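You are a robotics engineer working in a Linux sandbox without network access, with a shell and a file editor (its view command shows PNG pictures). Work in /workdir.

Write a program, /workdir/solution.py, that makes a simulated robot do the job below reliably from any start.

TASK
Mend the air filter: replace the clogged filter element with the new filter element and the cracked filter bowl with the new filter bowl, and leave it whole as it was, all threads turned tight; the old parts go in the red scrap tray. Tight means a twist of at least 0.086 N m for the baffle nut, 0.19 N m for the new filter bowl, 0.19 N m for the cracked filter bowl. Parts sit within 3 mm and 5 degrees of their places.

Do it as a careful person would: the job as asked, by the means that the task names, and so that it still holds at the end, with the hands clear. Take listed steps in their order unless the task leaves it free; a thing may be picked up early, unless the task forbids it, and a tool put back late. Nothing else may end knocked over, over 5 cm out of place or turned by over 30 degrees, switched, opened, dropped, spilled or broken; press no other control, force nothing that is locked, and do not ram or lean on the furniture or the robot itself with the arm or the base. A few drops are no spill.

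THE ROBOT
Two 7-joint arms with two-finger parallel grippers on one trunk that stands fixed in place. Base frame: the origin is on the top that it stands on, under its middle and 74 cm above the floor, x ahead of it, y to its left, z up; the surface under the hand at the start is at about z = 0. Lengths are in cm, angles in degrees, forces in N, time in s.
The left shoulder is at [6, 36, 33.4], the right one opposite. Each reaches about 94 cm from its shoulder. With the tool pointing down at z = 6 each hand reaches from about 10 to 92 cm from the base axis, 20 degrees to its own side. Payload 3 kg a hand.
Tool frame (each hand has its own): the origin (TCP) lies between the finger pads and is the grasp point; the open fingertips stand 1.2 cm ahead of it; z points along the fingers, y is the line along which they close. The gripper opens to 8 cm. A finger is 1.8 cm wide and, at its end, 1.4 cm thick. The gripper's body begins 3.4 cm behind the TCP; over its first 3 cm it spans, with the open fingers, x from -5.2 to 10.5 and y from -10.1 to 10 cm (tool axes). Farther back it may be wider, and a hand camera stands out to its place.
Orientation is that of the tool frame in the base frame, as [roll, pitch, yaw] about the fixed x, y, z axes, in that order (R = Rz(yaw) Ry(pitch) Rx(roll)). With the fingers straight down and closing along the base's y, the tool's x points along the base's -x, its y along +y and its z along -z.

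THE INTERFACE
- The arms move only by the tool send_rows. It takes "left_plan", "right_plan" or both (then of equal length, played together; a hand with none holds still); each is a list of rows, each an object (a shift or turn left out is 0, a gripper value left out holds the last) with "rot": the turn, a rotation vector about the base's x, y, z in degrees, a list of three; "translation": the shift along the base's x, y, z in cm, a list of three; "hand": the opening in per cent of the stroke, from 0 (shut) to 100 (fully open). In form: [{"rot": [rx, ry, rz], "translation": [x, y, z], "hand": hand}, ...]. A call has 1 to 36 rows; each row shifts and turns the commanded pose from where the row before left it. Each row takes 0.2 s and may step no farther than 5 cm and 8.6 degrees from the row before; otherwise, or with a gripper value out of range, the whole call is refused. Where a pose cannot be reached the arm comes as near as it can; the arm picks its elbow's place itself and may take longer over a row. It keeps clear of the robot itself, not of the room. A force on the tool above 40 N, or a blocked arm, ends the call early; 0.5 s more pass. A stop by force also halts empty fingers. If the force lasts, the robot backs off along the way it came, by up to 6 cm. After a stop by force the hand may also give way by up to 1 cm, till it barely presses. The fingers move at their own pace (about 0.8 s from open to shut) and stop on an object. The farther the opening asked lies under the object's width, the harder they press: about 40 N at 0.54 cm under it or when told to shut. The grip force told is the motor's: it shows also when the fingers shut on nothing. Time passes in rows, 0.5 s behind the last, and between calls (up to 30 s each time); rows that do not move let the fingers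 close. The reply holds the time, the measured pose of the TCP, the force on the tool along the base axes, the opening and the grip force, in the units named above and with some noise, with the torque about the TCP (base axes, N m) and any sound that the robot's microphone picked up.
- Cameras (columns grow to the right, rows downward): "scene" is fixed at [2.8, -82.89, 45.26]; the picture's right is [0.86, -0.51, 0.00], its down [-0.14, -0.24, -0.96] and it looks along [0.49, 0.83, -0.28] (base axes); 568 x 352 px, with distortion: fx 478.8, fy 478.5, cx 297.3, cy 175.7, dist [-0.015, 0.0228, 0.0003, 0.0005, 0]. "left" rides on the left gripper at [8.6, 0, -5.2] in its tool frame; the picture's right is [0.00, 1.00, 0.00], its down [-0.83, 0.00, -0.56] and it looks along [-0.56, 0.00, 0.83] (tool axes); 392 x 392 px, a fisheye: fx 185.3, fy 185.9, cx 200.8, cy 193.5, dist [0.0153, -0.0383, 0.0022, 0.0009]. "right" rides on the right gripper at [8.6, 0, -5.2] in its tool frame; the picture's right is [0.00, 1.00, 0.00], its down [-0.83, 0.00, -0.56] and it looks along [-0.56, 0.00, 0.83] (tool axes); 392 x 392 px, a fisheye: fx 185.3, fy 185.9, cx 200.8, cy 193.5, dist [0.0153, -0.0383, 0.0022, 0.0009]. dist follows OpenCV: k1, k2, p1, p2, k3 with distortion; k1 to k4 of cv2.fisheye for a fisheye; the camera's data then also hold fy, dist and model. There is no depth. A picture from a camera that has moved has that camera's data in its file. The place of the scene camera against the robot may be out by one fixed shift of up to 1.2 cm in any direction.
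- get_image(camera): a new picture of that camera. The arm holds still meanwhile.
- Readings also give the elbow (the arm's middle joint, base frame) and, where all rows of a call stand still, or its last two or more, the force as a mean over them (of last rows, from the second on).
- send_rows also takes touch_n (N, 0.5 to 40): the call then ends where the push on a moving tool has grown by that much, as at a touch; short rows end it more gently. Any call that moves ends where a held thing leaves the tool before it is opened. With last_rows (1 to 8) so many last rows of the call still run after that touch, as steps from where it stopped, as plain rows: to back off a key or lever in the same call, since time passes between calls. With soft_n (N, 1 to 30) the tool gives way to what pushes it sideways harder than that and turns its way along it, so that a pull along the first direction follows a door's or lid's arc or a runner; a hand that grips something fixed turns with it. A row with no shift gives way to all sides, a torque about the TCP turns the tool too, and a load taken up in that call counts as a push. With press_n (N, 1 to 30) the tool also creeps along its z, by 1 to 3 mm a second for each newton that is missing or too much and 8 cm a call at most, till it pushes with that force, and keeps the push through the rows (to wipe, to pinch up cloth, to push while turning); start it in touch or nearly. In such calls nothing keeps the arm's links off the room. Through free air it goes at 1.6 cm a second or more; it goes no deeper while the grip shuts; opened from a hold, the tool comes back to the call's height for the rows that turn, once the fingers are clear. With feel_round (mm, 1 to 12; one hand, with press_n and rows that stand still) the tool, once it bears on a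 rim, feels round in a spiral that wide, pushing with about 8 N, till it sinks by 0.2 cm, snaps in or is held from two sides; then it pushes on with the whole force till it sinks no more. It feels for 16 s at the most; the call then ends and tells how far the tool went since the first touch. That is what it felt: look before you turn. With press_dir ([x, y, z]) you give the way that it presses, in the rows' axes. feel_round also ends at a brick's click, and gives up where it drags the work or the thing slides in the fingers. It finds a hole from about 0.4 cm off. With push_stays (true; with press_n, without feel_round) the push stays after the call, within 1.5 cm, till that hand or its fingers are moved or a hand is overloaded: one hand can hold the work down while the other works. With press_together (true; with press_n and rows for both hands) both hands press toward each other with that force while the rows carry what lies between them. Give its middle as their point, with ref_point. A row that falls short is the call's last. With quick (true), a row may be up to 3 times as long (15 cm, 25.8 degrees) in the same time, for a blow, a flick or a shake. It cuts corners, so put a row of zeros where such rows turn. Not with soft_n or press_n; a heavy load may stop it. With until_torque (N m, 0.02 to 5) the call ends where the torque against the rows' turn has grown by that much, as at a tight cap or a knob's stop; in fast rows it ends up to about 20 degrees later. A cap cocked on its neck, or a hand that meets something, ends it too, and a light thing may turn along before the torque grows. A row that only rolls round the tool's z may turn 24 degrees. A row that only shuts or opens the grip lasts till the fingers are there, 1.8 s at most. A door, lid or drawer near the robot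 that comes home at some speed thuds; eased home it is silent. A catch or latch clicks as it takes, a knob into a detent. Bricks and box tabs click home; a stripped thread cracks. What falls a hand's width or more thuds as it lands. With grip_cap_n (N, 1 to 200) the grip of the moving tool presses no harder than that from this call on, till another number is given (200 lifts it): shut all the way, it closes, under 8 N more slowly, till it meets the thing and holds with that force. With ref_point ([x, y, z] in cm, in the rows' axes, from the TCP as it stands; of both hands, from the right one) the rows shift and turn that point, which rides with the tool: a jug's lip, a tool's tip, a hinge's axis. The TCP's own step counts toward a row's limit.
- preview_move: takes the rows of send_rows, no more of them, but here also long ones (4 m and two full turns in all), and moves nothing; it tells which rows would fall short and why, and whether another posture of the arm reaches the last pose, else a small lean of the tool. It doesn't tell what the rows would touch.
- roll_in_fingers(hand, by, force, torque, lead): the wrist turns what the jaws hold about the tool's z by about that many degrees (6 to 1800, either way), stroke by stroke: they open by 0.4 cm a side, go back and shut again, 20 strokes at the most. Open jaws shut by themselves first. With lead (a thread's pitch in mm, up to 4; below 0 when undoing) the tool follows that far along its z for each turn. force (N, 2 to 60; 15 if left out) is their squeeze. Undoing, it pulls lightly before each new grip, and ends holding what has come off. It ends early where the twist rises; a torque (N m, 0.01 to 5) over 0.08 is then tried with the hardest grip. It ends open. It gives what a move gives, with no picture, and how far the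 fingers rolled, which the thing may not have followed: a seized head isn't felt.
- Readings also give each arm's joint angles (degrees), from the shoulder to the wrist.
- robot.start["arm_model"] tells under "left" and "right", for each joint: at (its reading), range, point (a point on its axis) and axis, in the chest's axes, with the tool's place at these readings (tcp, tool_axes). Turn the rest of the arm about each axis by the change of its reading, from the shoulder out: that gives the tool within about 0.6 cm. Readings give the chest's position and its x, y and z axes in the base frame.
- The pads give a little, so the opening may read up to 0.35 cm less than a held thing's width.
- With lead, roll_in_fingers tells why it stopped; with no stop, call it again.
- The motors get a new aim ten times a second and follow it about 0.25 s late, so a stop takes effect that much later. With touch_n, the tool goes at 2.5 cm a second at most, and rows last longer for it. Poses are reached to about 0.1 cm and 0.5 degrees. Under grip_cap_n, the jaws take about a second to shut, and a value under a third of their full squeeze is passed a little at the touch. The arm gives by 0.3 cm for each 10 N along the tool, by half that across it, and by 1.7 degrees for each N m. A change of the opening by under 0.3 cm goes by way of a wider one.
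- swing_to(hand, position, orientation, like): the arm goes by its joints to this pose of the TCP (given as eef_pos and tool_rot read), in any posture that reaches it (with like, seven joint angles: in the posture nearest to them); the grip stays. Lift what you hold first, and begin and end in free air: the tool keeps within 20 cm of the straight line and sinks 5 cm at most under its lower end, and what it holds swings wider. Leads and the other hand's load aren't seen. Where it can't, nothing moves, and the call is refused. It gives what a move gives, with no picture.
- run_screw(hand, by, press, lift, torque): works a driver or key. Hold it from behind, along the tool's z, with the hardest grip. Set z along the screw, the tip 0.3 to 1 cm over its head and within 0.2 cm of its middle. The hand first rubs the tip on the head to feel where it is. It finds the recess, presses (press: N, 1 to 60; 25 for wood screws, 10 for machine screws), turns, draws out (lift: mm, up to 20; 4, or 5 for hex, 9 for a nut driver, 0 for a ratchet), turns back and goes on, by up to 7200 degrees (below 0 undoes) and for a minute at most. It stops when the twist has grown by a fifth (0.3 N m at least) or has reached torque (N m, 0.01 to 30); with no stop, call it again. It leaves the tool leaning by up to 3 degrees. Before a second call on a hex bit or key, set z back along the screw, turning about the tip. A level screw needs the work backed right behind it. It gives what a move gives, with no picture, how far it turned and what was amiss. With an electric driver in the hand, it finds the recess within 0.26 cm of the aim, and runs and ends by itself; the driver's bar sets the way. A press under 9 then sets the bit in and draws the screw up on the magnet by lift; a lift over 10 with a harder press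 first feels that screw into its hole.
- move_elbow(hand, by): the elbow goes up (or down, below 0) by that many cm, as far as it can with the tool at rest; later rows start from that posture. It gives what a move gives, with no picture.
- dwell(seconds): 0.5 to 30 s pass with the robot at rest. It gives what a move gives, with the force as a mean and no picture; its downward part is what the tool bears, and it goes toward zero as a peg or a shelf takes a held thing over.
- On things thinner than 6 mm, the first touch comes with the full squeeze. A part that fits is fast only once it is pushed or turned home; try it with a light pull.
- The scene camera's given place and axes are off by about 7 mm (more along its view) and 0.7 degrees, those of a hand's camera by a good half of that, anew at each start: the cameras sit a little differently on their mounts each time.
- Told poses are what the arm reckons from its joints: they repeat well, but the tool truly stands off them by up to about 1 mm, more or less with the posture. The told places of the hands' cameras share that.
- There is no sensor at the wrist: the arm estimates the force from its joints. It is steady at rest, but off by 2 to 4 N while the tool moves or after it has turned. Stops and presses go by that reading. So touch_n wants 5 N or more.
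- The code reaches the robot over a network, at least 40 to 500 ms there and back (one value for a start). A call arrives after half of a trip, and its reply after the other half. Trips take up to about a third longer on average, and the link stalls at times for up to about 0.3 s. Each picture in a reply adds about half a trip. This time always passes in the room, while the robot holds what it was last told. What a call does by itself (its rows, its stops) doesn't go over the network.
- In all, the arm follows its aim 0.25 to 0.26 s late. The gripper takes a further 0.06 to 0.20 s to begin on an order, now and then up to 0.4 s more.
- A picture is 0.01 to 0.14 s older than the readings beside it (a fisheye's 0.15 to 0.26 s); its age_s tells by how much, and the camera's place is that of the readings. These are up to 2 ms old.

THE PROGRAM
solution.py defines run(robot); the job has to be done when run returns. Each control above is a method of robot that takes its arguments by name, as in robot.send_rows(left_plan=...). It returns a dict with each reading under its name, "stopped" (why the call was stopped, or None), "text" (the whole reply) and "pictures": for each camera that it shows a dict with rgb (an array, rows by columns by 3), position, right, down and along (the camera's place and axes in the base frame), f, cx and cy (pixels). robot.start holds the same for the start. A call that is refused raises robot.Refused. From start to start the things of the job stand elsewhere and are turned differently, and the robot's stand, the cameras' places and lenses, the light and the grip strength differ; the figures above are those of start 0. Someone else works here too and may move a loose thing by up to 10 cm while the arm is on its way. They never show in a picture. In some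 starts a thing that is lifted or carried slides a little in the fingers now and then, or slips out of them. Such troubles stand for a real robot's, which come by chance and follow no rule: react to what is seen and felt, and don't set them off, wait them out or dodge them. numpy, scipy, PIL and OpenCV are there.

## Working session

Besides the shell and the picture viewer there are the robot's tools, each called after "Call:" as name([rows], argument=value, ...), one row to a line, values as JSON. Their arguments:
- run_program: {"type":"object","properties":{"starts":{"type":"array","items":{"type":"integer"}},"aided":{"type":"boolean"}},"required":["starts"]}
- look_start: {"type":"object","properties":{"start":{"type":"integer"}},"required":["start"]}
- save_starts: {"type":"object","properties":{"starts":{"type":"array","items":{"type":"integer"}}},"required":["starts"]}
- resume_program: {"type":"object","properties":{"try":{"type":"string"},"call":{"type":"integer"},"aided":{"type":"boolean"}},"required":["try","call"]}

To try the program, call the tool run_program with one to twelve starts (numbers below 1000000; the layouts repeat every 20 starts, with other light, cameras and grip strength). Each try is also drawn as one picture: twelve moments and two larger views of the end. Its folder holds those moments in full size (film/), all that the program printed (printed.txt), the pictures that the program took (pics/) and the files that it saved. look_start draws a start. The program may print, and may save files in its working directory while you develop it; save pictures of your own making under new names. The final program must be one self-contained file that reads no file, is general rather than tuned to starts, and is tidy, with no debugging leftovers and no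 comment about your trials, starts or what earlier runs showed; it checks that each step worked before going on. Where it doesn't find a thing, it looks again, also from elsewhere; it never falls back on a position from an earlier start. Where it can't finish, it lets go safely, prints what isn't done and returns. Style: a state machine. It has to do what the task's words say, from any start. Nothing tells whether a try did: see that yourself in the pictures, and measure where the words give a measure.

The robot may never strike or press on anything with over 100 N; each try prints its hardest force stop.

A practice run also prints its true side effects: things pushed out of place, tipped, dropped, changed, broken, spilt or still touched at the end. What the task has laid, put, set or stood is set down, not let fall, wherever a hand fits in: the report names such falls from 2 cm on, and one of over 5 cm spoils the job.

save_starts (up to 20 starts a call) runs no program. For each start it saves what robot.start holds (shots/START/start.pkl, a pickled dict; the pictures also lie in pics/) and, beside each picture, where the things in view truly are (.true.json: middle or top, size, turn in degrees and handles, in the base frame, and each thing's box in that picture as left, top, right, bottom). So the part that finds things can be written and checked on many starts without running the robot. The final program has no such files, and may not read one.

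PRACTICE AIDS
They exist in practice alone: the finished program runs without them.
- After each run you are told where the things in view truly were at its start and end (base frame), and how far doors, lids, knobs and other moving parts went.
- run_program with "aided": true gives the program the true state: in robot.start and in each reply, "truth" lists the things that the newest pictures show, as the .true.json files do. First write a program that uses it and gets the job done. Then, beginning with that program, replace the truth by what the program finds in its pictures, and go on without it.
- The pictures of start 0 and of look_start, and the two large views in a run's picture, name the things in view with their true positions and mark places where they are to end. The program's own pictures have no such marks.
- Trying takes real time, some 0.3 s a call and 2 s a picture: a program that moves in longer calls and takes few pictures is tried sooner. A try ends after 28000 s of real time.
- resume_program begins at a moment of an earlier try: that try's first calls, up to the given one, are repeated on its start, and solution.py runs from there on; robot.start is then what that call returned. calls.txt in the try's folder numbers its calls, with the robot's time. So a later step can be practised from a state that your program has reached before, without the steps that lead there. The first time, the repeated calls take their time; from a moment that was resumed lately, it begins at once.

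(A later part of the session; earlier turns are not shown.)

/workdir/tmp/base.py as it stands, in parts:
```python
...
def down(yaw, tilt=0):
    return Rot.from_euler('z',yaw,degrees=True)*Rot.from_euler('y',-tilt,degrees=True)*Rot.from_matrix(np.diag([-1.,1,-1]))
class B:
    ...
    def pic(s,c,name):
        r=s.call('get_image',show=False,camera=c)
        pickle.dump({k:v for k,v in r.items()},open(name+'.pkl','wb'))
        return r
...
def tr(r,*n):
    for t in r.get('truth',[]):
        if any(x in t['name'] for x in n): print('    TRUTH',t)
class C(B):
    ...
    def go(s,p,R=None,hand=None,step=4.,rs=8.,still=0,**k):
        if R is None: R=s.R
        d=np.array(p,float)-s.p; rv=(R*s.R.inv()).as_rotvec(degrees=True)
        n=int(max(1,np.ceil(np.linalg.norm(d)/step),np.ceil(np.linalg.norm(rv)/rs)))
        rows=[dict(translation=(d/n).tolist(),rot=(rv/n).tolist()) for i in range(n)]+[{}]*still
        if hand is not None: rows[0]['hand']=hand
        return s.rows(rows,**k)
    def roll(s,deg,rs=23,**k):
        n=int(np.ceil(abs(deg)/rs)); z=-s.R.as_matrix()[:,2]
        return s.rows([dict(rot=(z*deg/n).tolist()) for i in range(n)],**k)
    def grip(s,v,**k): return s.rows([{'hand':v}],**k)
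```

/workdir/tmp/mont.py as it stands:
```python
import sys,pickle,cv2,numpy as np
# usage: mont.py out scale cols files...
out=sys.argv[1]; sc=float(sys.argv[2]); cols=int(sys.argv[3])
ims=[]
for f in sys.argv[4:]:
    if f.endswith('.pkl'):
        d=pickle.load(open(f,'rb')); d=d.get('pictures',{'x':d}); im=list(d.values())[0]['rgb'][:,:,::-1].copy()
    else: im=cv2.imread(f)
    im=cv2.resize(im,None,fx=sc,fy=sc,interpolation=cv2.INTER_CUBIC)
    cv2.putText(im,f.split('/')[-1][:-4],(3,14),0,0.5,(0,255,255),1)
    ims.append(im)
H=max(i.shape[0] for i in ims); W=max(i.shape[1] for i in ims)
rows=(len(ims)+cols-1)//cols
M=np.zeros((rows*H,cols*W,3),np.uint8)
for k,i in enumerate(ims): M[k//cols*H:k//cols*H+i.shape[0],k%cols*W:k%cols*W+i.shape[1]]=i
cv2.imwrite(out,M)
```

```bash
cd /workdir; R=runs/006_start0; grep -v '^>>' $R/printed.txt | cut -c1-170 | head -135;  python3 tmp/mont.py tmp/b.png 2 2 $R/{a0,a1}.pkl
```

```text
    175.3 [32.0, 16.08, 22.09] [-179.9, -0.2, 179.8] F [0.4, -0.4, -3.7] T [-0.05, 0.06, -0.13] w 8.0 0.0 None {}
         err [0.   0.08 0.09] [-0.1  0.2 -0.2] [18.8, -31.3, 21.3, 165.7, 15.7, 45.0, 25.8]
    176.1 [33.04, 16.05, 22.03] [180.0, -0.3, 179.9] F [-2.3, -1.0, -1.6] T [0.08, -0.27, 0.02] w 8.0 0.0 None {}
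         err [0.04 0.05 0.03] [ 0.   0.3 -0.1] [17.7, -29.1, 21.1, 164.3, 14.8, 44.4, 25.4]
    176.8 [32.08, 16.04, 22.04] [-179.9, -0.2, 179.9] F [-0.3, -0.4, -2.5] T [-0.03, -0.14, -0.12] w 8.0 0.1 None {}
         err [0.08 0.04 0.04] [-0.1  0.2 -0.1] [18.7, -31.0, 21.3, 165.6, 15.6, 44.8, 25.8]
    177.6 [32.08, 16.03, 22.03] [-179.9, -0.3, 179.9] F [0.0, -0.4, -3.1] T [-0.04, -0.11, -0.09] w 8.0 0.0 None {}
         err [-0.02  0.03  0.03] [-0.1  0.3 -0.1] [18.7, -30.9, 21.3, 165.5, 15.6, 44.9, 25.9]
    178.4 [32.26, 16.03, 21.99] [180.0, -0.3, 179.9] F [-1.0, 0.9, -3.5] T [-0.14, -0.18, -0.07] w 8.0 0.1 None {}
         err [ 0.06  0.03 -0.01] [ 0.   0.3 -0.1] [18.5, -30.5, 21.3, 165.3, 15.5, 44.8, 25.8]
    179.1 [32.13, 16.07, 22.02] [-179.9, -0.2, 179.9] F [0.2, 0.2, -3.0] T [-0.12, -0.06, -0.1] w 8.0 0.1 None {}
         err [0.03 0.07 0.02] [-0.1  0.2 -0.1] [18.7, -30.8, 21.3, 165.5, 15.6, 44.8, 25.8]
    179.9 [32.01, 16.02, 22.0] [-179.9, -0.2, 179.9] F [-0.3, -0.1, -1.0] T [-0.12, -0.07, -0.13] w 8.0 0.1 None {}
         err [0.01 0.02 0.  ] [-0.1  0.2 -0.1] [18.8, -31.0, 21.3, 165.7, 15.7, 44.9, 25.9]
    180.7 [32.01, 16.02, 21.99] [-179.9, -0.3, 179.9] F [-0.4, -0.3, -1.4] T [-0.1, -0.07, -0.16] w 8.0 0.0 None {}
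         err [ 0.01 -0.03 -0.01] [-0.1  0.3 -0.1] [18.8, -31.0, 21.3, 165.6, 15.7, 44.9, 25.9]
    181.4 [32.04, 16.13, 21.98] [-179.9, -0.3, 179.9] F [-0.3, 0.6, 0.2] T [-0.16, -0.08, -0.17] w 8.0 0.0 None {}
         err [ 0.04  0.03 -0.02] [-0.1  0.3 -0.1] [18.7, -31.0, 21.2, 165.7, 15.6, 44.8, 25.8]
    182.2 [31.98, 16.02, 22.0] [180.0, -0.2, 179.9] F [0.6, 1.8, -1.8] T [-0.19, -0.02, -0.17] w 8.0 0.0 None {}
         err [-0.02  0.02  0.  ] [ 0.   0.2 -0.1] [18.8, -31.0, 21.4, 165.7, 15.7, 44.8, 25.9]
    183.0 [31.96, 16.01, 21.84] [180.0, -0.3, 179.9] F [-1.2, 1.7, -1.5] T [-0.14, -0.19, -0.23] w 8.0 0.1 None {}
         err [-0.04  0.01 -0.06] [ 0.   0.3 -0.1] [18.8, -30.8, 21.4, 165.7, 15.7, 44.6, 25.9]
    183.7 [31.99, 16.02, 21.99] [-179.9, -0.2, 179.9] F [0.1, -1.0, -4.1] T [0.13, -0.08, -0.29] w 8.0 0.0 None {}
         err [-0.01  0.02 -0.01] [-0.1  0.2 -0.1] [18.8, -31.0, 21.3, 165.7, 15.7, 44.8, 25.9]
    185.3 [31.98, 16.02, 21.98] [-179.9, -0.3, 179.9] F [-0.7, -1.5, -3.5] T [0.18, -0.16, -0.29] w 8.0 0.1 None {}
         err [-0.02  0.02 -0.02] [-0.1  0.3 -0.1] [18.8, -31.0, 21.3, 165.7, 15.7, 44.8, 25.9]
    186.5 [40.12, 10.03, 24.95] [179.9, -0.5, 179.9] F [0.5, 0.4, -1.9] T [-0.07, 0.14, -0.14] w 8.0 0.1 None {}
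         err [ 0.12  0.03 -0.05] [ 0.1  0.5 -0.1] [13.3, -14.8, 24.1, 146.7, 8.4, 47.5, 30.8]
    187.7 [32.02, 16.01, 22.01] [-179.8, -0.1, 179.9] F [0.1, -0.7, -3.2] T [0.08, 0.01, -0.25] w 8.0 0.1 None {}
         err [0.02 0.01 0.01] [-0.2  0.1 -0.1] [18.8, -31.1, 21.4, 165.8, 15.9, 44.6, 25.8]
    189.2 [32.03, 15.99, 22.01] [-179.9, -0.3, 179.9] F [1.1, -0.6, -2.2] T [0.05, 0.12, -0.26] w 8.0 0.1 None {}
         err [ 0.03 -0.01  0.01] [-0.1  0.3 -0.1] [18.7, -30.9, 21.5, 165.6, 15.8, 44.9, 25.8]
    190.6 [32.03, 16.03, 21.99] [-179.7, -0.2, -89.4] F [-0.1, 0.3, -1.1] T [-0.02, -0.07, -0.3] w 8.0 0.1 None {}
         err [ 0.03  0.03 -0.01] [-0.2 -0.3  0.6] [2.9, -36.1, 39.5, 165.0, 30.2, 48.2, 106.1]
    192.8 [32.05, 16.01, 22.04] [179.8, -0.2, 89.8] F [-0.6, 0.7, -5.1] T [-0.3, -0.21, 0.12] w 8.0 0.1 None {}
         err [0.05 0.01 0.04] [ 0.2 -0.2 -0.2] [35.3, -29.4, 2.7, 166.1, 1.4, 43.4, -53.7]
    194.3 [32.05, 16.01, 22.04] [179.8, -0.3, 90.3] F [-1.2, 0.1, -4.2] T [-0.24, -0.28, 0.11] w 8.0 0.1 None {}
         err [0.05 0.01 0.04] [ 0.3 -0.2  0.3] [35.2, -29.4, 2.8, 166.1, 1.6, 43.4, -53.2]
    195.8 [31.96, 16.02, 15.26] [179.8, -0.4, 90.3] F [-2.6, 1.0, -2.3] T [-0.23, -0.23, 0.09] w 4.99 0.0 None {}
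         err [-0.04  0.02  0.01] [ 0.4 -0.2  0.3] [34.9, -16.9, 3.4, 169.0, 1.2, 28.0, -52.7]
    197.4 [31.97, 16.02, 15.26] [179.9, -0.4, 90.3] F [-3.1, 1.5, -2.0] T [-0.27, -0.23, 0.07] w 4.42 0.0 None {}
         err [-0.03  0.02  0.01] [ 0.4 -0.1  0.3] [34.9, -16.8, 3.3, 168.9, 1.2, 28.1, -52.7]
    199.1 [32.0, 16.02, 15.26] [179.9, -0.4, 90.3] F [-2.1, 1.8, -3.2] T [-0.3, -0.25, 0.06] w 2.11 26.9 None {}
         err [0.   0.02 0.01] [ 0.4 -0.1  0.3] [34.9, -16.8, 3.3, 168.8, 1.2, 28.1, -52.8]
    201.4 [32.01, 16.02, 15.31] [-180.0, -0.3, -89.9] F [-3.4, 2.0, 5.3] T [0.17, -0.06, -0.14] w 2.11 27.5 None {}
         err [0.01 0.02 0.06] [-0.3 -0.   0.1] [7.0, -19.9, 36.8, 168.1, 24.5, 30.2, 110.8]
    TRUTH {'name': 'baffle nut', 'centre': [32.0, 16.0, 14.4], 'size': [3.3, 3.3, 1.6], 'yaw': 90.0, 'tilt': 0, 'foot_top_z': [13.6, 15.2]}
    202.6 [32.01, 16.02, 15.31] [179.9, -0.3, -89.9] F [-0.6, -1.6, -6.9] T [0.22, -0.13, -0.17] w 2.11 27.4 None {}
         err [ 0.01  0.02 -0.19] [-0.3  0.1  0.1] [7.0, -19.9, 36.7, 168.1, 24.5, 30.2, 110.7]
DZ 0.0
    TRUTH {'name': 'baffle nut', 'centre': [32.0, 16.0, 14.4], 'size': [3.3, 3.3, 1.6], 'yaw': 89.0, 'tilt': 0, 'foot_top_z': [13.6, 15.2]}
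    203.5 [32.01, 16.02, 15.31] [179.9, -0.3, -90.0] F [-0.3, 0.7, -0.8] T [0.2, 0.21, -0.29] w 2.11 27.4 None {}
         err [0.01 0.02 0.  ] [-0.3  0.1 -0. ] [7.0, -19.9, 36.7, 168.1, 24.5, 30.2, 110.7]
    204.5 [32.01, 16.02, 15.31] [179.9, -0.3, -90.0] F [-0.1, 0.5, -1.0] T [0.19, 0.06, -0.3] w 3.62 0.2 None {}
         err [0.01 0.02 0.  ] [-0.3  0.1 -0. ] [7.0, -19.9, 36.7, 168.1, 24.5, 30.2, 110.7]
    206.6 [32.04, 16.06, 15.35] [-179.8, -0.3, 89.6] F [-2.4, 0.6, -4.5] T [-0.12, -0.46, -0.03] w 3.62 0.0 None {}
         err [0.04 0.06 0.04] [ 0.3  0.2 -0.4] [35.1, -16.9, 2.8, 168.7, 1.6, 28.6, -54.0]
    208.0 [32.02, 16.04, 15.34] [-179.8, -0.3, 90.2] F [-2.9, -0.7, -4.5] T [0.04, -0.54, -0.03] w 2.11 27.5 None {}
         err [0.02 0.04 0.03] [0.3 0.2 0.2] [35.0, -16.9, 3.0, 168.7, 1.7, 28.5, -53.4]
    210.2 [32.0, 15.96, 15.36] [180.0, -0.3, -89.6] F [-3.2, -0.7, 3.2] T [0.21, -0.14, -0.28] w 2.11 27.2 None {}
         err [ 0.   -0.04  0.05] [-0.3 -0.   0.4] [6.8, -20.1, 37.1, 168.1, 24.8, 30.4, 110.9]
    TRUTH {'name': 'baffle nut', 'centre': [32.0, 16.0, 14.5], 'size': [3.3, 3.3, 1.6], 'yaw': -90.0, 'tilt': 0, 'foot_top_z': [13.7, 15.3]}
    211.4 [32.0, 15.96, 15.36] [-180.0, -0.4, -89.9] F [-1.8, 0.0, -5.3] T [-0.11, -0.34, -0.19] w 2.11 27.1 None {}
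         err [ 0.   -0.04 -0.2 ] [-0.4 -0.   0.1] [6.9, -20.1, 36.9, 168.1, 24.7, 30.3, 110.6]
DZ 0.0
    TRUTH {'name': 'baffle nut', 'centre': [32.0, 16.0, 14.5], 'size': [3.3, 3.3, 1.6], 'yaw': -91.0, 'tilt': 0, 'foot_top_z': [13.7, 15.3]}
    212.3 [32.0, 15.96, 15.36] [180.0, -0.3, -90.0] F [-1.1, 1.6, 1.6] T [0.0, -0.06, -0.18] w 2.11 27.3 None {}
         err [ 0.   -0.04 -0.01] [-0.3  0.   0. ] [6.9, -20.1, 36.9, 168.1, 24.7, 30.3, 110.5]
    213.2 [32.0, 15.96, 15.36] [180.0, -0.3, -90.0] F [-1.3, 0.4, -1.0] T [-0.04, -0.13, -0.17] w 3.62 0.1 None {}
         err [ 0.   -0.04 -0.01] [-0.3  0.   0. ] [6.9, -20.1, 36.9, 168.1, 24.7, 30.3, 110.5]
    215.4 [32.03, 16.05, 15.39] [-179.8, -0.3, 89.5] F [-3.4, 1.0, -4.3] T [-0.41, -0.45, 0.21] w 3.62 0.1 None {}
         err [0.03 0.05 0.02] [ 0.3  0.2 -0.5] [34.9, -17.0, 3.1, 168.6, 1.6, 28.8, -54.0]
    216.8 [32.01, 16.04, 15.39] [-179.8, -0.4, 90.1] F [-3.1, 1.4, -3.8] T [-0.39, -0.37, 0.15] w 2.11 27.8 None {}
         err [0.01 0.04 0.02] [0.4 0.2 0.1] [34.8, -17.0, 3.3, 168.6, 1.7, 28.8, -53.4]
    218.9 [32.0, 16.02, 15.44] [-179.8, -0.2, -89.6] F [-2.1, 0.7, 3.4] T [0.08, -0.09, -0.22] w 2.11 26.6 None {}
         err [0.   0.02 0.07] [-0.2 -0.2  0.4] [6.6, -20.5, 37.4, 168.2, 24.9, 30.4, 110.8]
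    TRUTH {'name': 'baffle nut', 'centre': [32.0, 16.0, 14.5], 'size': [3.3, 3.3, 1.6], 'yaw': 89.0, 'tilt': 0, 'foot_top_z': [13.7, 15.3]}
    220.2 [32.0, 16.02, 15.44] [-179.8, -0.2, -90.0] F [0.6, -0.9, -7.6] T [0.12, -0.12, -0.19] w 2.11 27.5 None {}
         err [ 0.    0.02 -0.18] [-0.2 -0.2  0. ] [6.8, -20.4, 37.2, 168.2, 24.8, 30.4, 110.5]
DZ 0.0
    TRUTH {'name': 'baffle nut', 'centre': [32.0, 16.0, 14.5], 'size': [3.3, 3.3, 1.6], 'yaw': 89.0, 'tilt': 0, 'foot_top_z': [13.7, 15.3]}
    221.1 [32.0, 16.02, 15.44] [-179.8, -0.2, -90.1] F [-1.6, -1.3, -0.9] T [0.16, -0.05, -0.22] w 2.11 27.3 None {}
         err [0.   0.02 0.01] [-0.2 -0.2 -0.1] [6.8, -20.4, 37.2, 168.2, 24.8, 30.4, 110.5]
    222.0 [32.01, 16.02, 15.44] [-179.8, -0.2, -90.1] F [0.8, 0.0, 0.0] T [0.06, 0.08, -0.2] w 3.62 0.0 None {}
         err [0.01 0.02 0.01] [-0.2 -0.2 -0.1] [6.8, -20.4, 37.2, 168.2, 24.8, 30.4, 110.5]
    224.2 [31.95, 16.02, 15.43] [-179.9, 0.0, 89.5] F [-2.3, -0.4, -2.5] T [-0.05, -0.26, -0.11] w 3.62 0.0 None {}
         err [-0.05  0.02 -0.  ] [ 0.   0.1 -0.5] [35.3, -17.3, 2.7, 168.9, 1.7, 28.5, -54.1]
    225.6 [32.02, 16.1, 15.43] [-179.9, -0.1, 90.2] F [-2.0, 0.0, -4.7] T [-0.08, -0.21, -0.12] w 2.11 26.7 None {}
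         err [ 0.02  0.1  -0.  ] [0.1 0.1 0.2] [35.1, -17.3, 2.8, 168.9, 1.8, 28.5, -53.5]
    227.7 [31.99, 15.97, 15.48] [-179.9, -0.2, -89.7] F [-4.3, -3.2, 2.5] T [0.27, 0.05, -0.22] w 2.11 26.8 None {}
         err [-0.01 -0.03  0.05] [-0.2 -0.1  0.3] [6.6, -20.5, 37.4, 168.0, 24.8, 30.6, 110.9]
    TRUTH {'name': 'baffle nut', 'centre': [32.0, 16.0, 14.6], 'size': [3.3, 3.3, 1.6], 'yaw': -91.0, 'tilt': 0, 'foot_top_z': [13.8, 15.4]}
    229.0 [31.99, 15.97, 15.48] [-179.9, -0.2, -89.8] F [-0.2, -5.3, -6.9] T [0.16, 0.21, -0.21] w 2.11 26.9 None {}
         err [-0.01 -0.03 -0.2 ] [-0.2 -0.1  0.2] [6.6, -20.5, 37.3, 168.0, 24.8, 30.7, 110.8]
DZ 0.0
    TRUTH {'name': 'baffle nut', 'centre': [32.0, 16.0, 14.6], 'size': [3.3, 3.3, 1.6], 'yaw': -91.0, 'tilt': 0, 'foot_top_z': [13.8, 15.4]}
    229.9 [31.99, 15.97, 15.48] [-179.9, -0.2, -89.8] F [-2.0, -3.7, -0.5] T [0.21, 0.26, -0.15] w 2.11 27.0 None {}
         err [-0.01 -0.03 -0.01] [-0.2 -0.1  0.2] [6.6, -20.5, 37.3, 168.0, 24.8, 30.7, 110.8]
    231.2 [32.0, 15.97, 15.48] [-179.9, -0.2, -89.5] F [-0.8, 1.4, -1.0] T [-0.04, 0.03, -0.2] w 3.62 0.1 None {}
         err [ 0.   -0.03 -0.01] [-0.2 -0.1  0.5] [6.6, -20.5, 37.3, 168.0, 24.8, 30.7, 111.0]
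    233.4 [31.97, 16.02, 15.49] [-179.7, -0.3, 89.5] F [-1.5, 1.1, -3.9] T [-0.27, -0.39, 0.17] w 3.62 0.0 None {}
         err [-0.03  0.02 -0.  ] [ 0.3  0.3 -0.5] [35.1, -17.2, 3.0, 168.6, 1.7, 29.0, -54.0]
    234.8 [31.99, 16.01, 15.49] [-179.7, -0.3, 90.2] F [-2.9, 2.9, -3.9] T [-0.45, -0.52, 0.12] w 2.11 26.3 None {}
         err [-0.01  0.01 -0.  ] [0.3 0.3 0.2] [34.9, -17.2, 3.2, 168.6, 1.8, 28.9, -53.4]
    236.9 [32.0, 16.03, 15.54] [-179.8, -0.4, -89.8] F [-1.9, 0.9, 1.3] T [-0.03, 0.01, -0.25] w 2.11 26.9 None {}
         err [0.   0.03 0.05] [-0.4 -0.2  0.2] [6.9, -20.7, 37.0, 168.2, 25.1, 30.6, 110.4]
    TRUTH {'name': 'baffle nut', 'centre': [32.0, 16.0, 14.6], 'size': [3.3, 3.3, 1.6], 'yaw': 89.0, 'tilt': 0, 'foot_top_z': [13.8, 15.4]}
    238.2 [32.0, 16.03, 15.55] [-179.8, -0.4, -90.1] F [0.9, -0.8, -7.5] T [0.1, 0.04, -0.22] w 2.11 26.2 None {}
         err [ 0.    0.03 -0.19] [-0.4 -0.2 -0.1] [7.0, -20.7, 36.9, 168.2, 25.1, 30.6, 110.2]
DZ 0.010000000000001563
    TRUTH {'name': 'baffle nut', 'centre': [32.0, 16.0, 14.6], 'size': [3.3, 3.3, 1.6], 'yaw': 88.0, 'tilt': 0, 'foot_top_z': [13.8, 15.4]}
    239.1 [32.0, 16.03, 15.54] [-179.8, -0.4, -90.1] F [-1.3, 0.5, -1.0] T [0.12, 0.05, -0.25] w 2.11 26.9 None {}
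         err [ 0.    0.03 -0.01] [-0.4 -0.2 -0.1] [6.9, -20.7, 36.9, 168.2, 25.1, 30.6, 110.2]
    240.0 [32.0, 16.03, 15.55] [-179.8, -0.4, -90.1] F [-0.5, 0.6, -0.3] T [0.06, 0.0, -0.29] w 3.62 0.2 None {}
         err [ 0.    0.03 -0.  ] [-0.4 -0.2 -0.1] [6.9, -20.7, 36.9, 168.2, 25.1, 30.6, 110.2]
    242.2 [31.96, 16.02, 15.55] [-179.8, -0.1, 89.6] F [-1.4, -0.3, -5.8] T [-0.17, -0.25, 0.15] w 3.62 0.0 None {}
         err [-0.04  0.02 -0.  ] [ 0.1  0.2 -0.4] [35.4, -17.5, 2.6, 168.8, 1.7, 28.8, -54.0]
    243.6 [32.0, 16.02, 15.55] [-179.8, -0.1, 90.2] F [-3.2, 1.2, -6.0] T [-0.34, -0.46, 0.11] w 2.11 25.9 None {}
         err [ 0.    0.02 -0.  ] [0.1 0.2 0.2] [35.2, -17.4, 2.8, 168.8, 1.8, 28.8, -53.5]
    245.7 [31.98, 16.01, 15.59] [-179.8, -0.4, -89.9] F [-1.5, -1.9, -1.5] T [0.17, -0.12, -0.33] w 2.11 26.9 None {}
         err [-0.02  0.01  0.04] [-0.4 -0.2  0.1] [6.9, -20.8, 37.1, 168.2, 25.1, 30.7, 110.4]
    TRUTH {'name': 'baffle nut', 'centre': [32.0, 16.0, 14.7], 'size': [3.3, 3.3, 1.6], 'yaw': -92.0, 'tilt': 0, 'foot_top_z': [13.9, 15.5]}
    247.0 [31.98, 16.01, 15.59] [-179.8, -0.4, -90.1] F [-0.6, -3.5, -8.3] T [0.33, -0.08, -0.29] w 2.11 26.8 None {}
         err [-0.02  0.01 -0.21] [-0.4 -0.2 -0.1] [7.0, -20.8, 37.0, 168.2, 25.0, 30.7, 110.2]
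DZ 0.0
    TRUTH {'name': 'baffle nut', 'centre': [32.0, 16.0, 14.7], 'size': [3.3, 3.3, 1.6], 'yaw': -92.0, 'tilt': 0, 'foot_top_z': [13.9, 15.5]}
    247.9 [31.99, 16.01, 15.59] [-179.8, -0.4, -90.1] F [-2.6, -2.2, -1.8] T [0.35, -0.04, -0.27] w 2.11 26.3 None {}
         err [-0.01  0.01 -0.02] [-0.4 -0.2 -0.1] [6.9, -20.8, 37.0, 168.2, 25.0, 30.7, 110.2]
    249.0 [31.99, 16.01, 15.59] [-179.8, -0.4, -90.1] F [-1.9, -2.6, -2.3] T [0.28, -0.1, -0.31] w 3.62 0.1 None {}
         err [-0.01  0.01 -0.02] [-0.4 -0.2 -0.1] [6.9, -20.8, 37.0, 168.2, 25.0, 30.7, 110.2]
    251.3 [32.01, 16.09, 15.59] [179.9, -0.3, 89.6] F [-3.0, 0.9, -6.2] T [-0.17, -0.25, 0.08] w 3.62 0.0 None {}
         err [ 0.01  0.09 -0.02] [ 0.3 -0.1 -0.4] [35.2, -17.6, 2.8, 168.9, 1.1, 28.8, -53.6]
    252.7 [32.0, 16.09, 15.58] [179.7, -0.3, 90.2] F [-2.6, 1.4, -3.8] T [-0.33, -0.43, 0.11] w 2.11 27.1 None {}
         err [ 0.    0.09 -0.03] [ 0.3 -0.3  0.2] [35.0, -17.7, 3.0, 169.0, 1.1, 28.6, -53.0]
    254.8 [32.01, 15.96, 15.64] [179.9, -0.4, -89.6] F [-2.3, -2.9, -1.1] T [0.02, -0.03, -0.37] w 2.11 27.3 None {}
```

View /workdir/tmp/b.png

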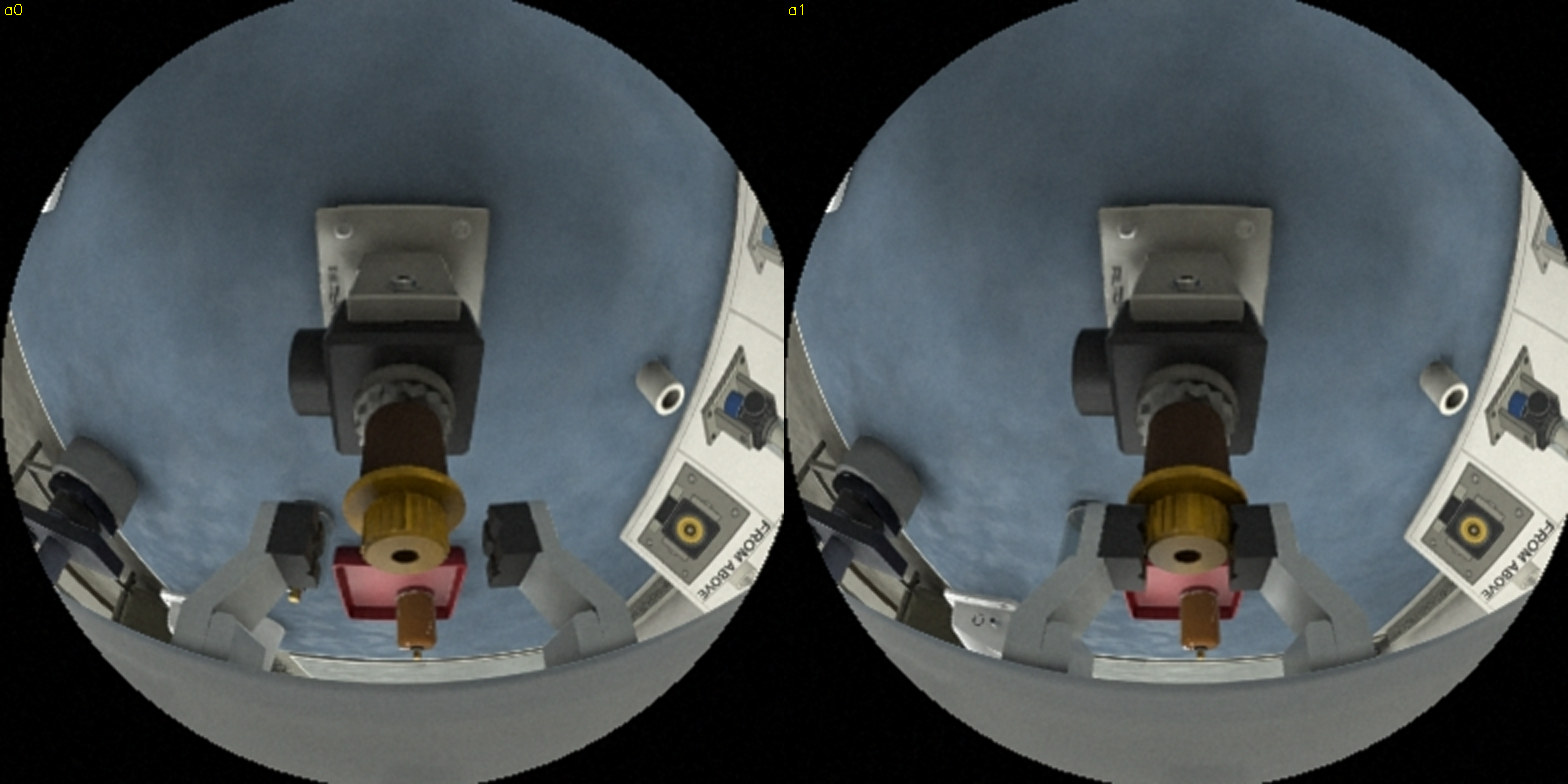

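```bash
cd /workdir; cat tmp/base.py > solution.py; cat >> solution.py <<'E'
def run(robot):
    b=C(robot)
    b.p=np.array([32,16,15.73]); b.R=down(-90)
    for i in range(10):
        b.grip(0,grip_cap_n=30)
        b.roll(180); 
        z0=b.last['left_eef_pos'][2]
        r=b.go(b.p+[0,0,.25],still=2)
        dz=b.last['left_eef_pos'][2]-z0
        print('DZ',dz)
        r=b.pic('left','v%d'%i); tr(r,'nut')
        if dz>0.12: break
        b.go(b.p+[0,0,-.2])
        b.grip(45)
        b.roll(-180)
    b.go(b.p+[0,0,3],step=1); r=b.pic('left','a0'); tr(r,'nut')
    b.go(b.p+[0,0,4],down(0)); r=b.pic('left','a1'); tr(r,'nut')
    b.go([42,-2,20]); b.go([42,-2,3]); b.go([42,-2,1],step=.3,touch_n=5); r=b.pic('left','a2'); tr(r,'nut')
    b.grip(60); b.go([42,-2,20]); 
    b.go([32,16,20]); b.go([32,16,17]); r=b.pic('left','b0'); tr(r,'nut','clog')
    b.go([37,16,17]); r=b.pic('left','b1')
    b.go([40.6,16,16]); r=b.pic('left','b2')
    b.go([32,16,17]); b.go([32,16,12.8],step=2); r=b.pic('left','b3')
    b.grip(0,grip_cap_n=15); b.go([32,16,14],step=.5,still=2); r=b.pic('left','b4'); tr(r,'clog')
    b.go([32,16,20],step=2);  r=b.pic('left','b5'); tr(r,'clog')
    b.go([30,-11,20],down(-90)); b.go([30,-11,4]); b.go([30,-11,2],step=.3,touch_n=5); b.grip(60); r=b.pic('left','b6'); tr(r,'clog')
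    b.go([30,-11,20]); b.go([32,16,20],down(0),hand=100)
    b.go([32,16,17]); r=b.pic('left','c0')
    b.go([37,16,16]); r=b.pic('left','c1')
    b.go([40.6,16,14]); r=b.pic('left','c2')
    b.go([32,16,17]); b.go([32,16,13]); r=b.pic('left','c3')
    b.go([32,16,20])
E
```

```text
(no output)
```

Call:
resume_program(try="006_start0", call=133, aided=true)

```text
start 0: the program ran to its end; ended at 357 s after 74 calls; force stops 0; side effects: none; picture: runs/007_start0/film.png
truly, at the start (base frame, cm): new filter element middle [50.5, 12.1, 1.6], turned 72.0 degrees; new filter bowl middle [23.9, -2.9, 4.3], turned 43.0 degrees; cracked filter bowl middle [32.0, 16.0, 13.3], turned -90.0 degrees; red scrap tray top [32.0, -15.0, 0.4], turned -90.0 degrees; leaflet middle [65.7, 12.3, 13.3], turned -88.0 degrees
truly, at the end (base frame, cm): new filter element middle [50.5, 12.1, 1.6], turned 72.0 degrees; baffle nut middle [42.0, -2.0, 0.8], turned -5.0 degrees; new filter bowl middle [23.9, -2.9, 4.3], turned 43.0 degrees; clogged filter element middle [30.0, -10.9, 2.0], turned 180.0 degrees; cracked filter bowl middle [33.9, -18.0, 4.7], turned -87.0 degrees; red scrap tray top [32.0, -15.0, 0.4], turned -90.0 degrees; leaflet middle [65.7, 12.3, 13.3], turned -88.0 degrees; red scrap tray middle [32.0, -15.0, 1.3], turned -90.0 degrees
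 [-1.2, -0.3, 0.2] T [0.19, -0.03, -0.06] w 4.77 0.1 None {}
         err [ 0.    0.   -0.01] [0. 0. 0.] [44.3, 31.5, 15.9, 129.1, -23.0, 21.9, -10.8]
>> get_image {'camera': 'left'} real 1.0 pics ['left']
    TRUTH {'name': 'clogged filter element', 'centre': [30.0, -10.9, 2.0], 'size': [2.6, 2.6, 3.2], 'yaw': 180.0, 'tilt': 0, 'foot_top_z': [0.4, 3.6]}
>> send_rows {} real 0.9 pics []
    347.5 [29.96, -10.95, 19.97] [179.8, 0.1, 89.9] F [0.7, 0.8, -2.0] T [-0.08, 0.04, 0.11] w 4.77 0.1 None {}
         err [-0.04  0.05 -0.03] [0.  0.  0.1] [35.2, 8.0, 27.8, 131.1, -5.8, 41.8, -23.0]
>> send_rows {} real 2.0 pics []
    350.5 [32.06, 16.0, 20.0] [-179.6, 0.1, -179.9] F [-0.8, -3.4, 1.9] T [0.45, 0.03, -0.01] w 7.97 0.1 None {}
         err [0.06 0.   0.  ] [-0.4 -0.1  0.1] [21.4, -27.4, 19.0, 167.1, 14.0, 39.5, 27.6]
>> send_rows {} real 0.4 pics []
    351.2 [32.04, 15.94, 16.97] [-179.9, -0.4, -179.9] F [0.0, -2.6, 3.1] T [0.29, -0.01, 0.02] w 7.97 0.1 None {}
         err [ 0.04 -0.06 -0.03] [-0.1  0.4  0.1] [20.7, -21.2, 20.1, 167.9, 13.8, 33.0, 27.9]
>> get_image {'camera': 'left'} real 0.8 pics ['left']
>> send_rows {} real 0.8 pics []
    352.3 [37.08, 16.02, 15.93] [-179.9, -0.5, -179.9] F [-1.3, -0.2, 3.5] T [0.15, -0.17, 0.04] w 7.97 0.0 None {}
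         err [ 0.08  0.02 -0.07] [-0.1  0.5  0.1] [15.2, -11.5, 19.0, 161.2, 8.1, 30.2, 26.9]
>> get_image {'camera': 'left'} real 1.2 pics ['left']
>> send_rows {} real 0.6 pics []
    353.4 [40.69, 16.02, 14.0] [-179.9, -0.4, -179.9] F [-0.6, 0.1, 1.8] T [0.2, -0.03, 0.09] w 7.97 0.0 None {}
         err [0.09 0.02 0.  ] [-0.1  0.4  0.1] [12.0, -2.8, 18.3, 156.0, 2.6, 27.0, 28.0]
>> get_image {'camera': 'left'} real 0.8 pics ['left']
>> send_rows {} real 1.2 pics []
    354.8 [32.04, 15.97, 16.93] [-179.8, -0.1, -179.9] F [1.0, -0.7, -0.1] T [0.16, 0.25, -0.05] w 7.97 0.1 None {}
         err [ 0.04 -0.03 -0.07] [-0.2  0.1  0.1] [20.3, -21.3, 20.6, 168.2, 14.1, 32.7, 27.8]
>> send_rows {} real 0.7 pics []
    355.6 [31.99, 15.98, 13.02] [-179.9, -0.2, -179.9] F [0.9, 0.1, 4.0] T [0.17, 0.13, 0.02] w 7.97 0.0 None {}
         err [-0.01 -0.02  0.02] [-0.1  0.2  0.1] [18.6, -12.4, 22.3, 168.9, 12.5, 23.1, 29.0]
>> get_image {'camera': 'left'} real 2.1 pics ['left']
>> send_rows {} real 0.8 pics []
    356.6 [32.02, 15.96, 19.97] [-179.8, 0.0, -179.9] F [-0.7, -0.2, 0.5] T [0.2, 0.13, -0.06] w 7.97 0.1 None {}
         err [ 0.02 -0.04 -0.03] [-0.2 -0.   0.1] [20.8, -27.3, 19.7, 167.0, 14.3, 39.7, 27.5]
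```

```bash
cd /workdir; R=runs/007_start0; grep -v '^>>' $R/printed.txt | grep -E 'DZ|TRUTH|stopped' | cut -c1-200 ; tail -3 $R/calls.txt;  python3 tmp/mont.py tmp/b.png 2 2 $R/{b0,b2,b3,b4}.pkl; python3 tmp/mont.py tmp/a.png 2 2 $R/{a0,c1,c2,c3}.pkl
```

```text
DZ 0.0
    TRUTH {'name': 'baffle nut', 'centre': [32.0, 16.0, 14.8], 'size': [3.3, 3.3, 1.6], 'yaw': 86.0, 'tilt': 0, 'foot_top_z': [14.0, 15.6]}
DZ 0.0
    TRUTH {'name': 'baffle nut', 'centre': [32.0, 16.0, 14.9], 'size': [3.3, 3.3, 1.6], 'yaw': -95.0, 'tilt': 0, 'foot_top_z': [14.1, 15.7]}
DZ 0.0
    TRUTH {'name': 'baffle nut', 'centre': [32.0, 16.0, 14.9], 'size': [3.3, 3.3, 1.6], 'yaw': 85.0, 'tilt': 0, 'foot_top_z': [14.1, 15.7]}
DZ 0.0
    TRUTH {'name': 'baffle nut', 'centre': [32.0, 16.0, 15.0], 'size': [3.3, 3.3, 1.6], 'yaw': -95.0, 'tilt': 0, 'foot_top_z': [14.2, 15.8]}
DZ 0.27000000000000135
    TRUTH {'name': 'baffle nut', 'centre': [32.0, 16.0, 15.2], 'size': [3.3, 3.3, 1.6], 'yaw': 85.0, 'tilt': 0, 'foot_top_z': [14.4, 16.0]}
    TRUTH {'name': 'baffle nut', 'centre': [31.9, 16.0, 18.2], 'size': [3.3, 3.3, 1.6], 'yaw': 85.0, 'tilt': 0, 'foot_top_z': [17.4, 19.0]}
    TRUTH {'name': 'baffle nut', 'centre': [32.0, 16.0, 22.2], 'size': [3.3, 3.3, 1.6], 'yaw': -5.0, 'tilt': 0, 'foot_top_z': [21.4, 23.0]}
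    322.2 [41.97, -1.99, 1.73] [-179.9, -0.3, -179.9] F [0.3, 1.9, 1.3] T [-0.2, 0.0, -0.05] w 2.11 27.1 stopped in row 6 (left hand): the force on the tool changed by as much as was asked; the comman
    TRUTH {'name': 'baffle nut', 'centre': [42.0, -2.0, 0.8], 'size': [3.3, 3.3, 1.6], 'yaw': -5.0, 'tilt': 0, 'foot_top_z': [0.0, 1.6]}
    TRUTH {'name': 'baffle nut', 'centre': [42.0, -2.0, 0.8], 'size': [3.3, 3.3, 1.6], 'yaw': -5.0, 'tilt': 0, 'foot_top_z': [0.0, 1.6]}
    TRUTH {'name': 'clogged filter element', 'centre': [32.0, 16.0, 12.0], 'size': [2.6, 2.6, 3.2], 'yaw': -90.0, 'tilt': 0, 'foot_top_z': [10.4, 13.6]}
    TRUTH {'name': 'clogged filter element', 'centre': [32.0, 16.0, 13.2], 'size': [2.6, 2.6, 3.2], 'yaw': -90.0, 'tilt': 0, 'foot_top_z': [11.6, 14.8]}
    TRUTH {'name': 'clogged filter element', 'centre': [32.0, 16.1, 19.2], 'size': [2.6, 2.6, 3.2], 'yaw': -90.0, 'tilt': 0, 'foot_top_z': [17.6, 20.8]}
    344.9 [30.01, -10.97, 2.78] [179.8, 0.1, 89.8] F [-1.0, -0.1, 0.7] T [0.14, -0.02, -0.06] w 2.59 12.2 stopped in row 6 (left hand): the force on the tool changed by as much as was asked; the comma
    TRUTH {'name': 'clogged filter element', 'centre': [30.0, -10.9, 2.0], 'size': [2.6, 2.6, 3.2], 'yaw': 180.0, 'tilt': 0, 'foot_top_z': [0.4, 3.6]}
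205 355.6 s send_rows
206 355.6 s get_image
207 356.6 s send_rows
```

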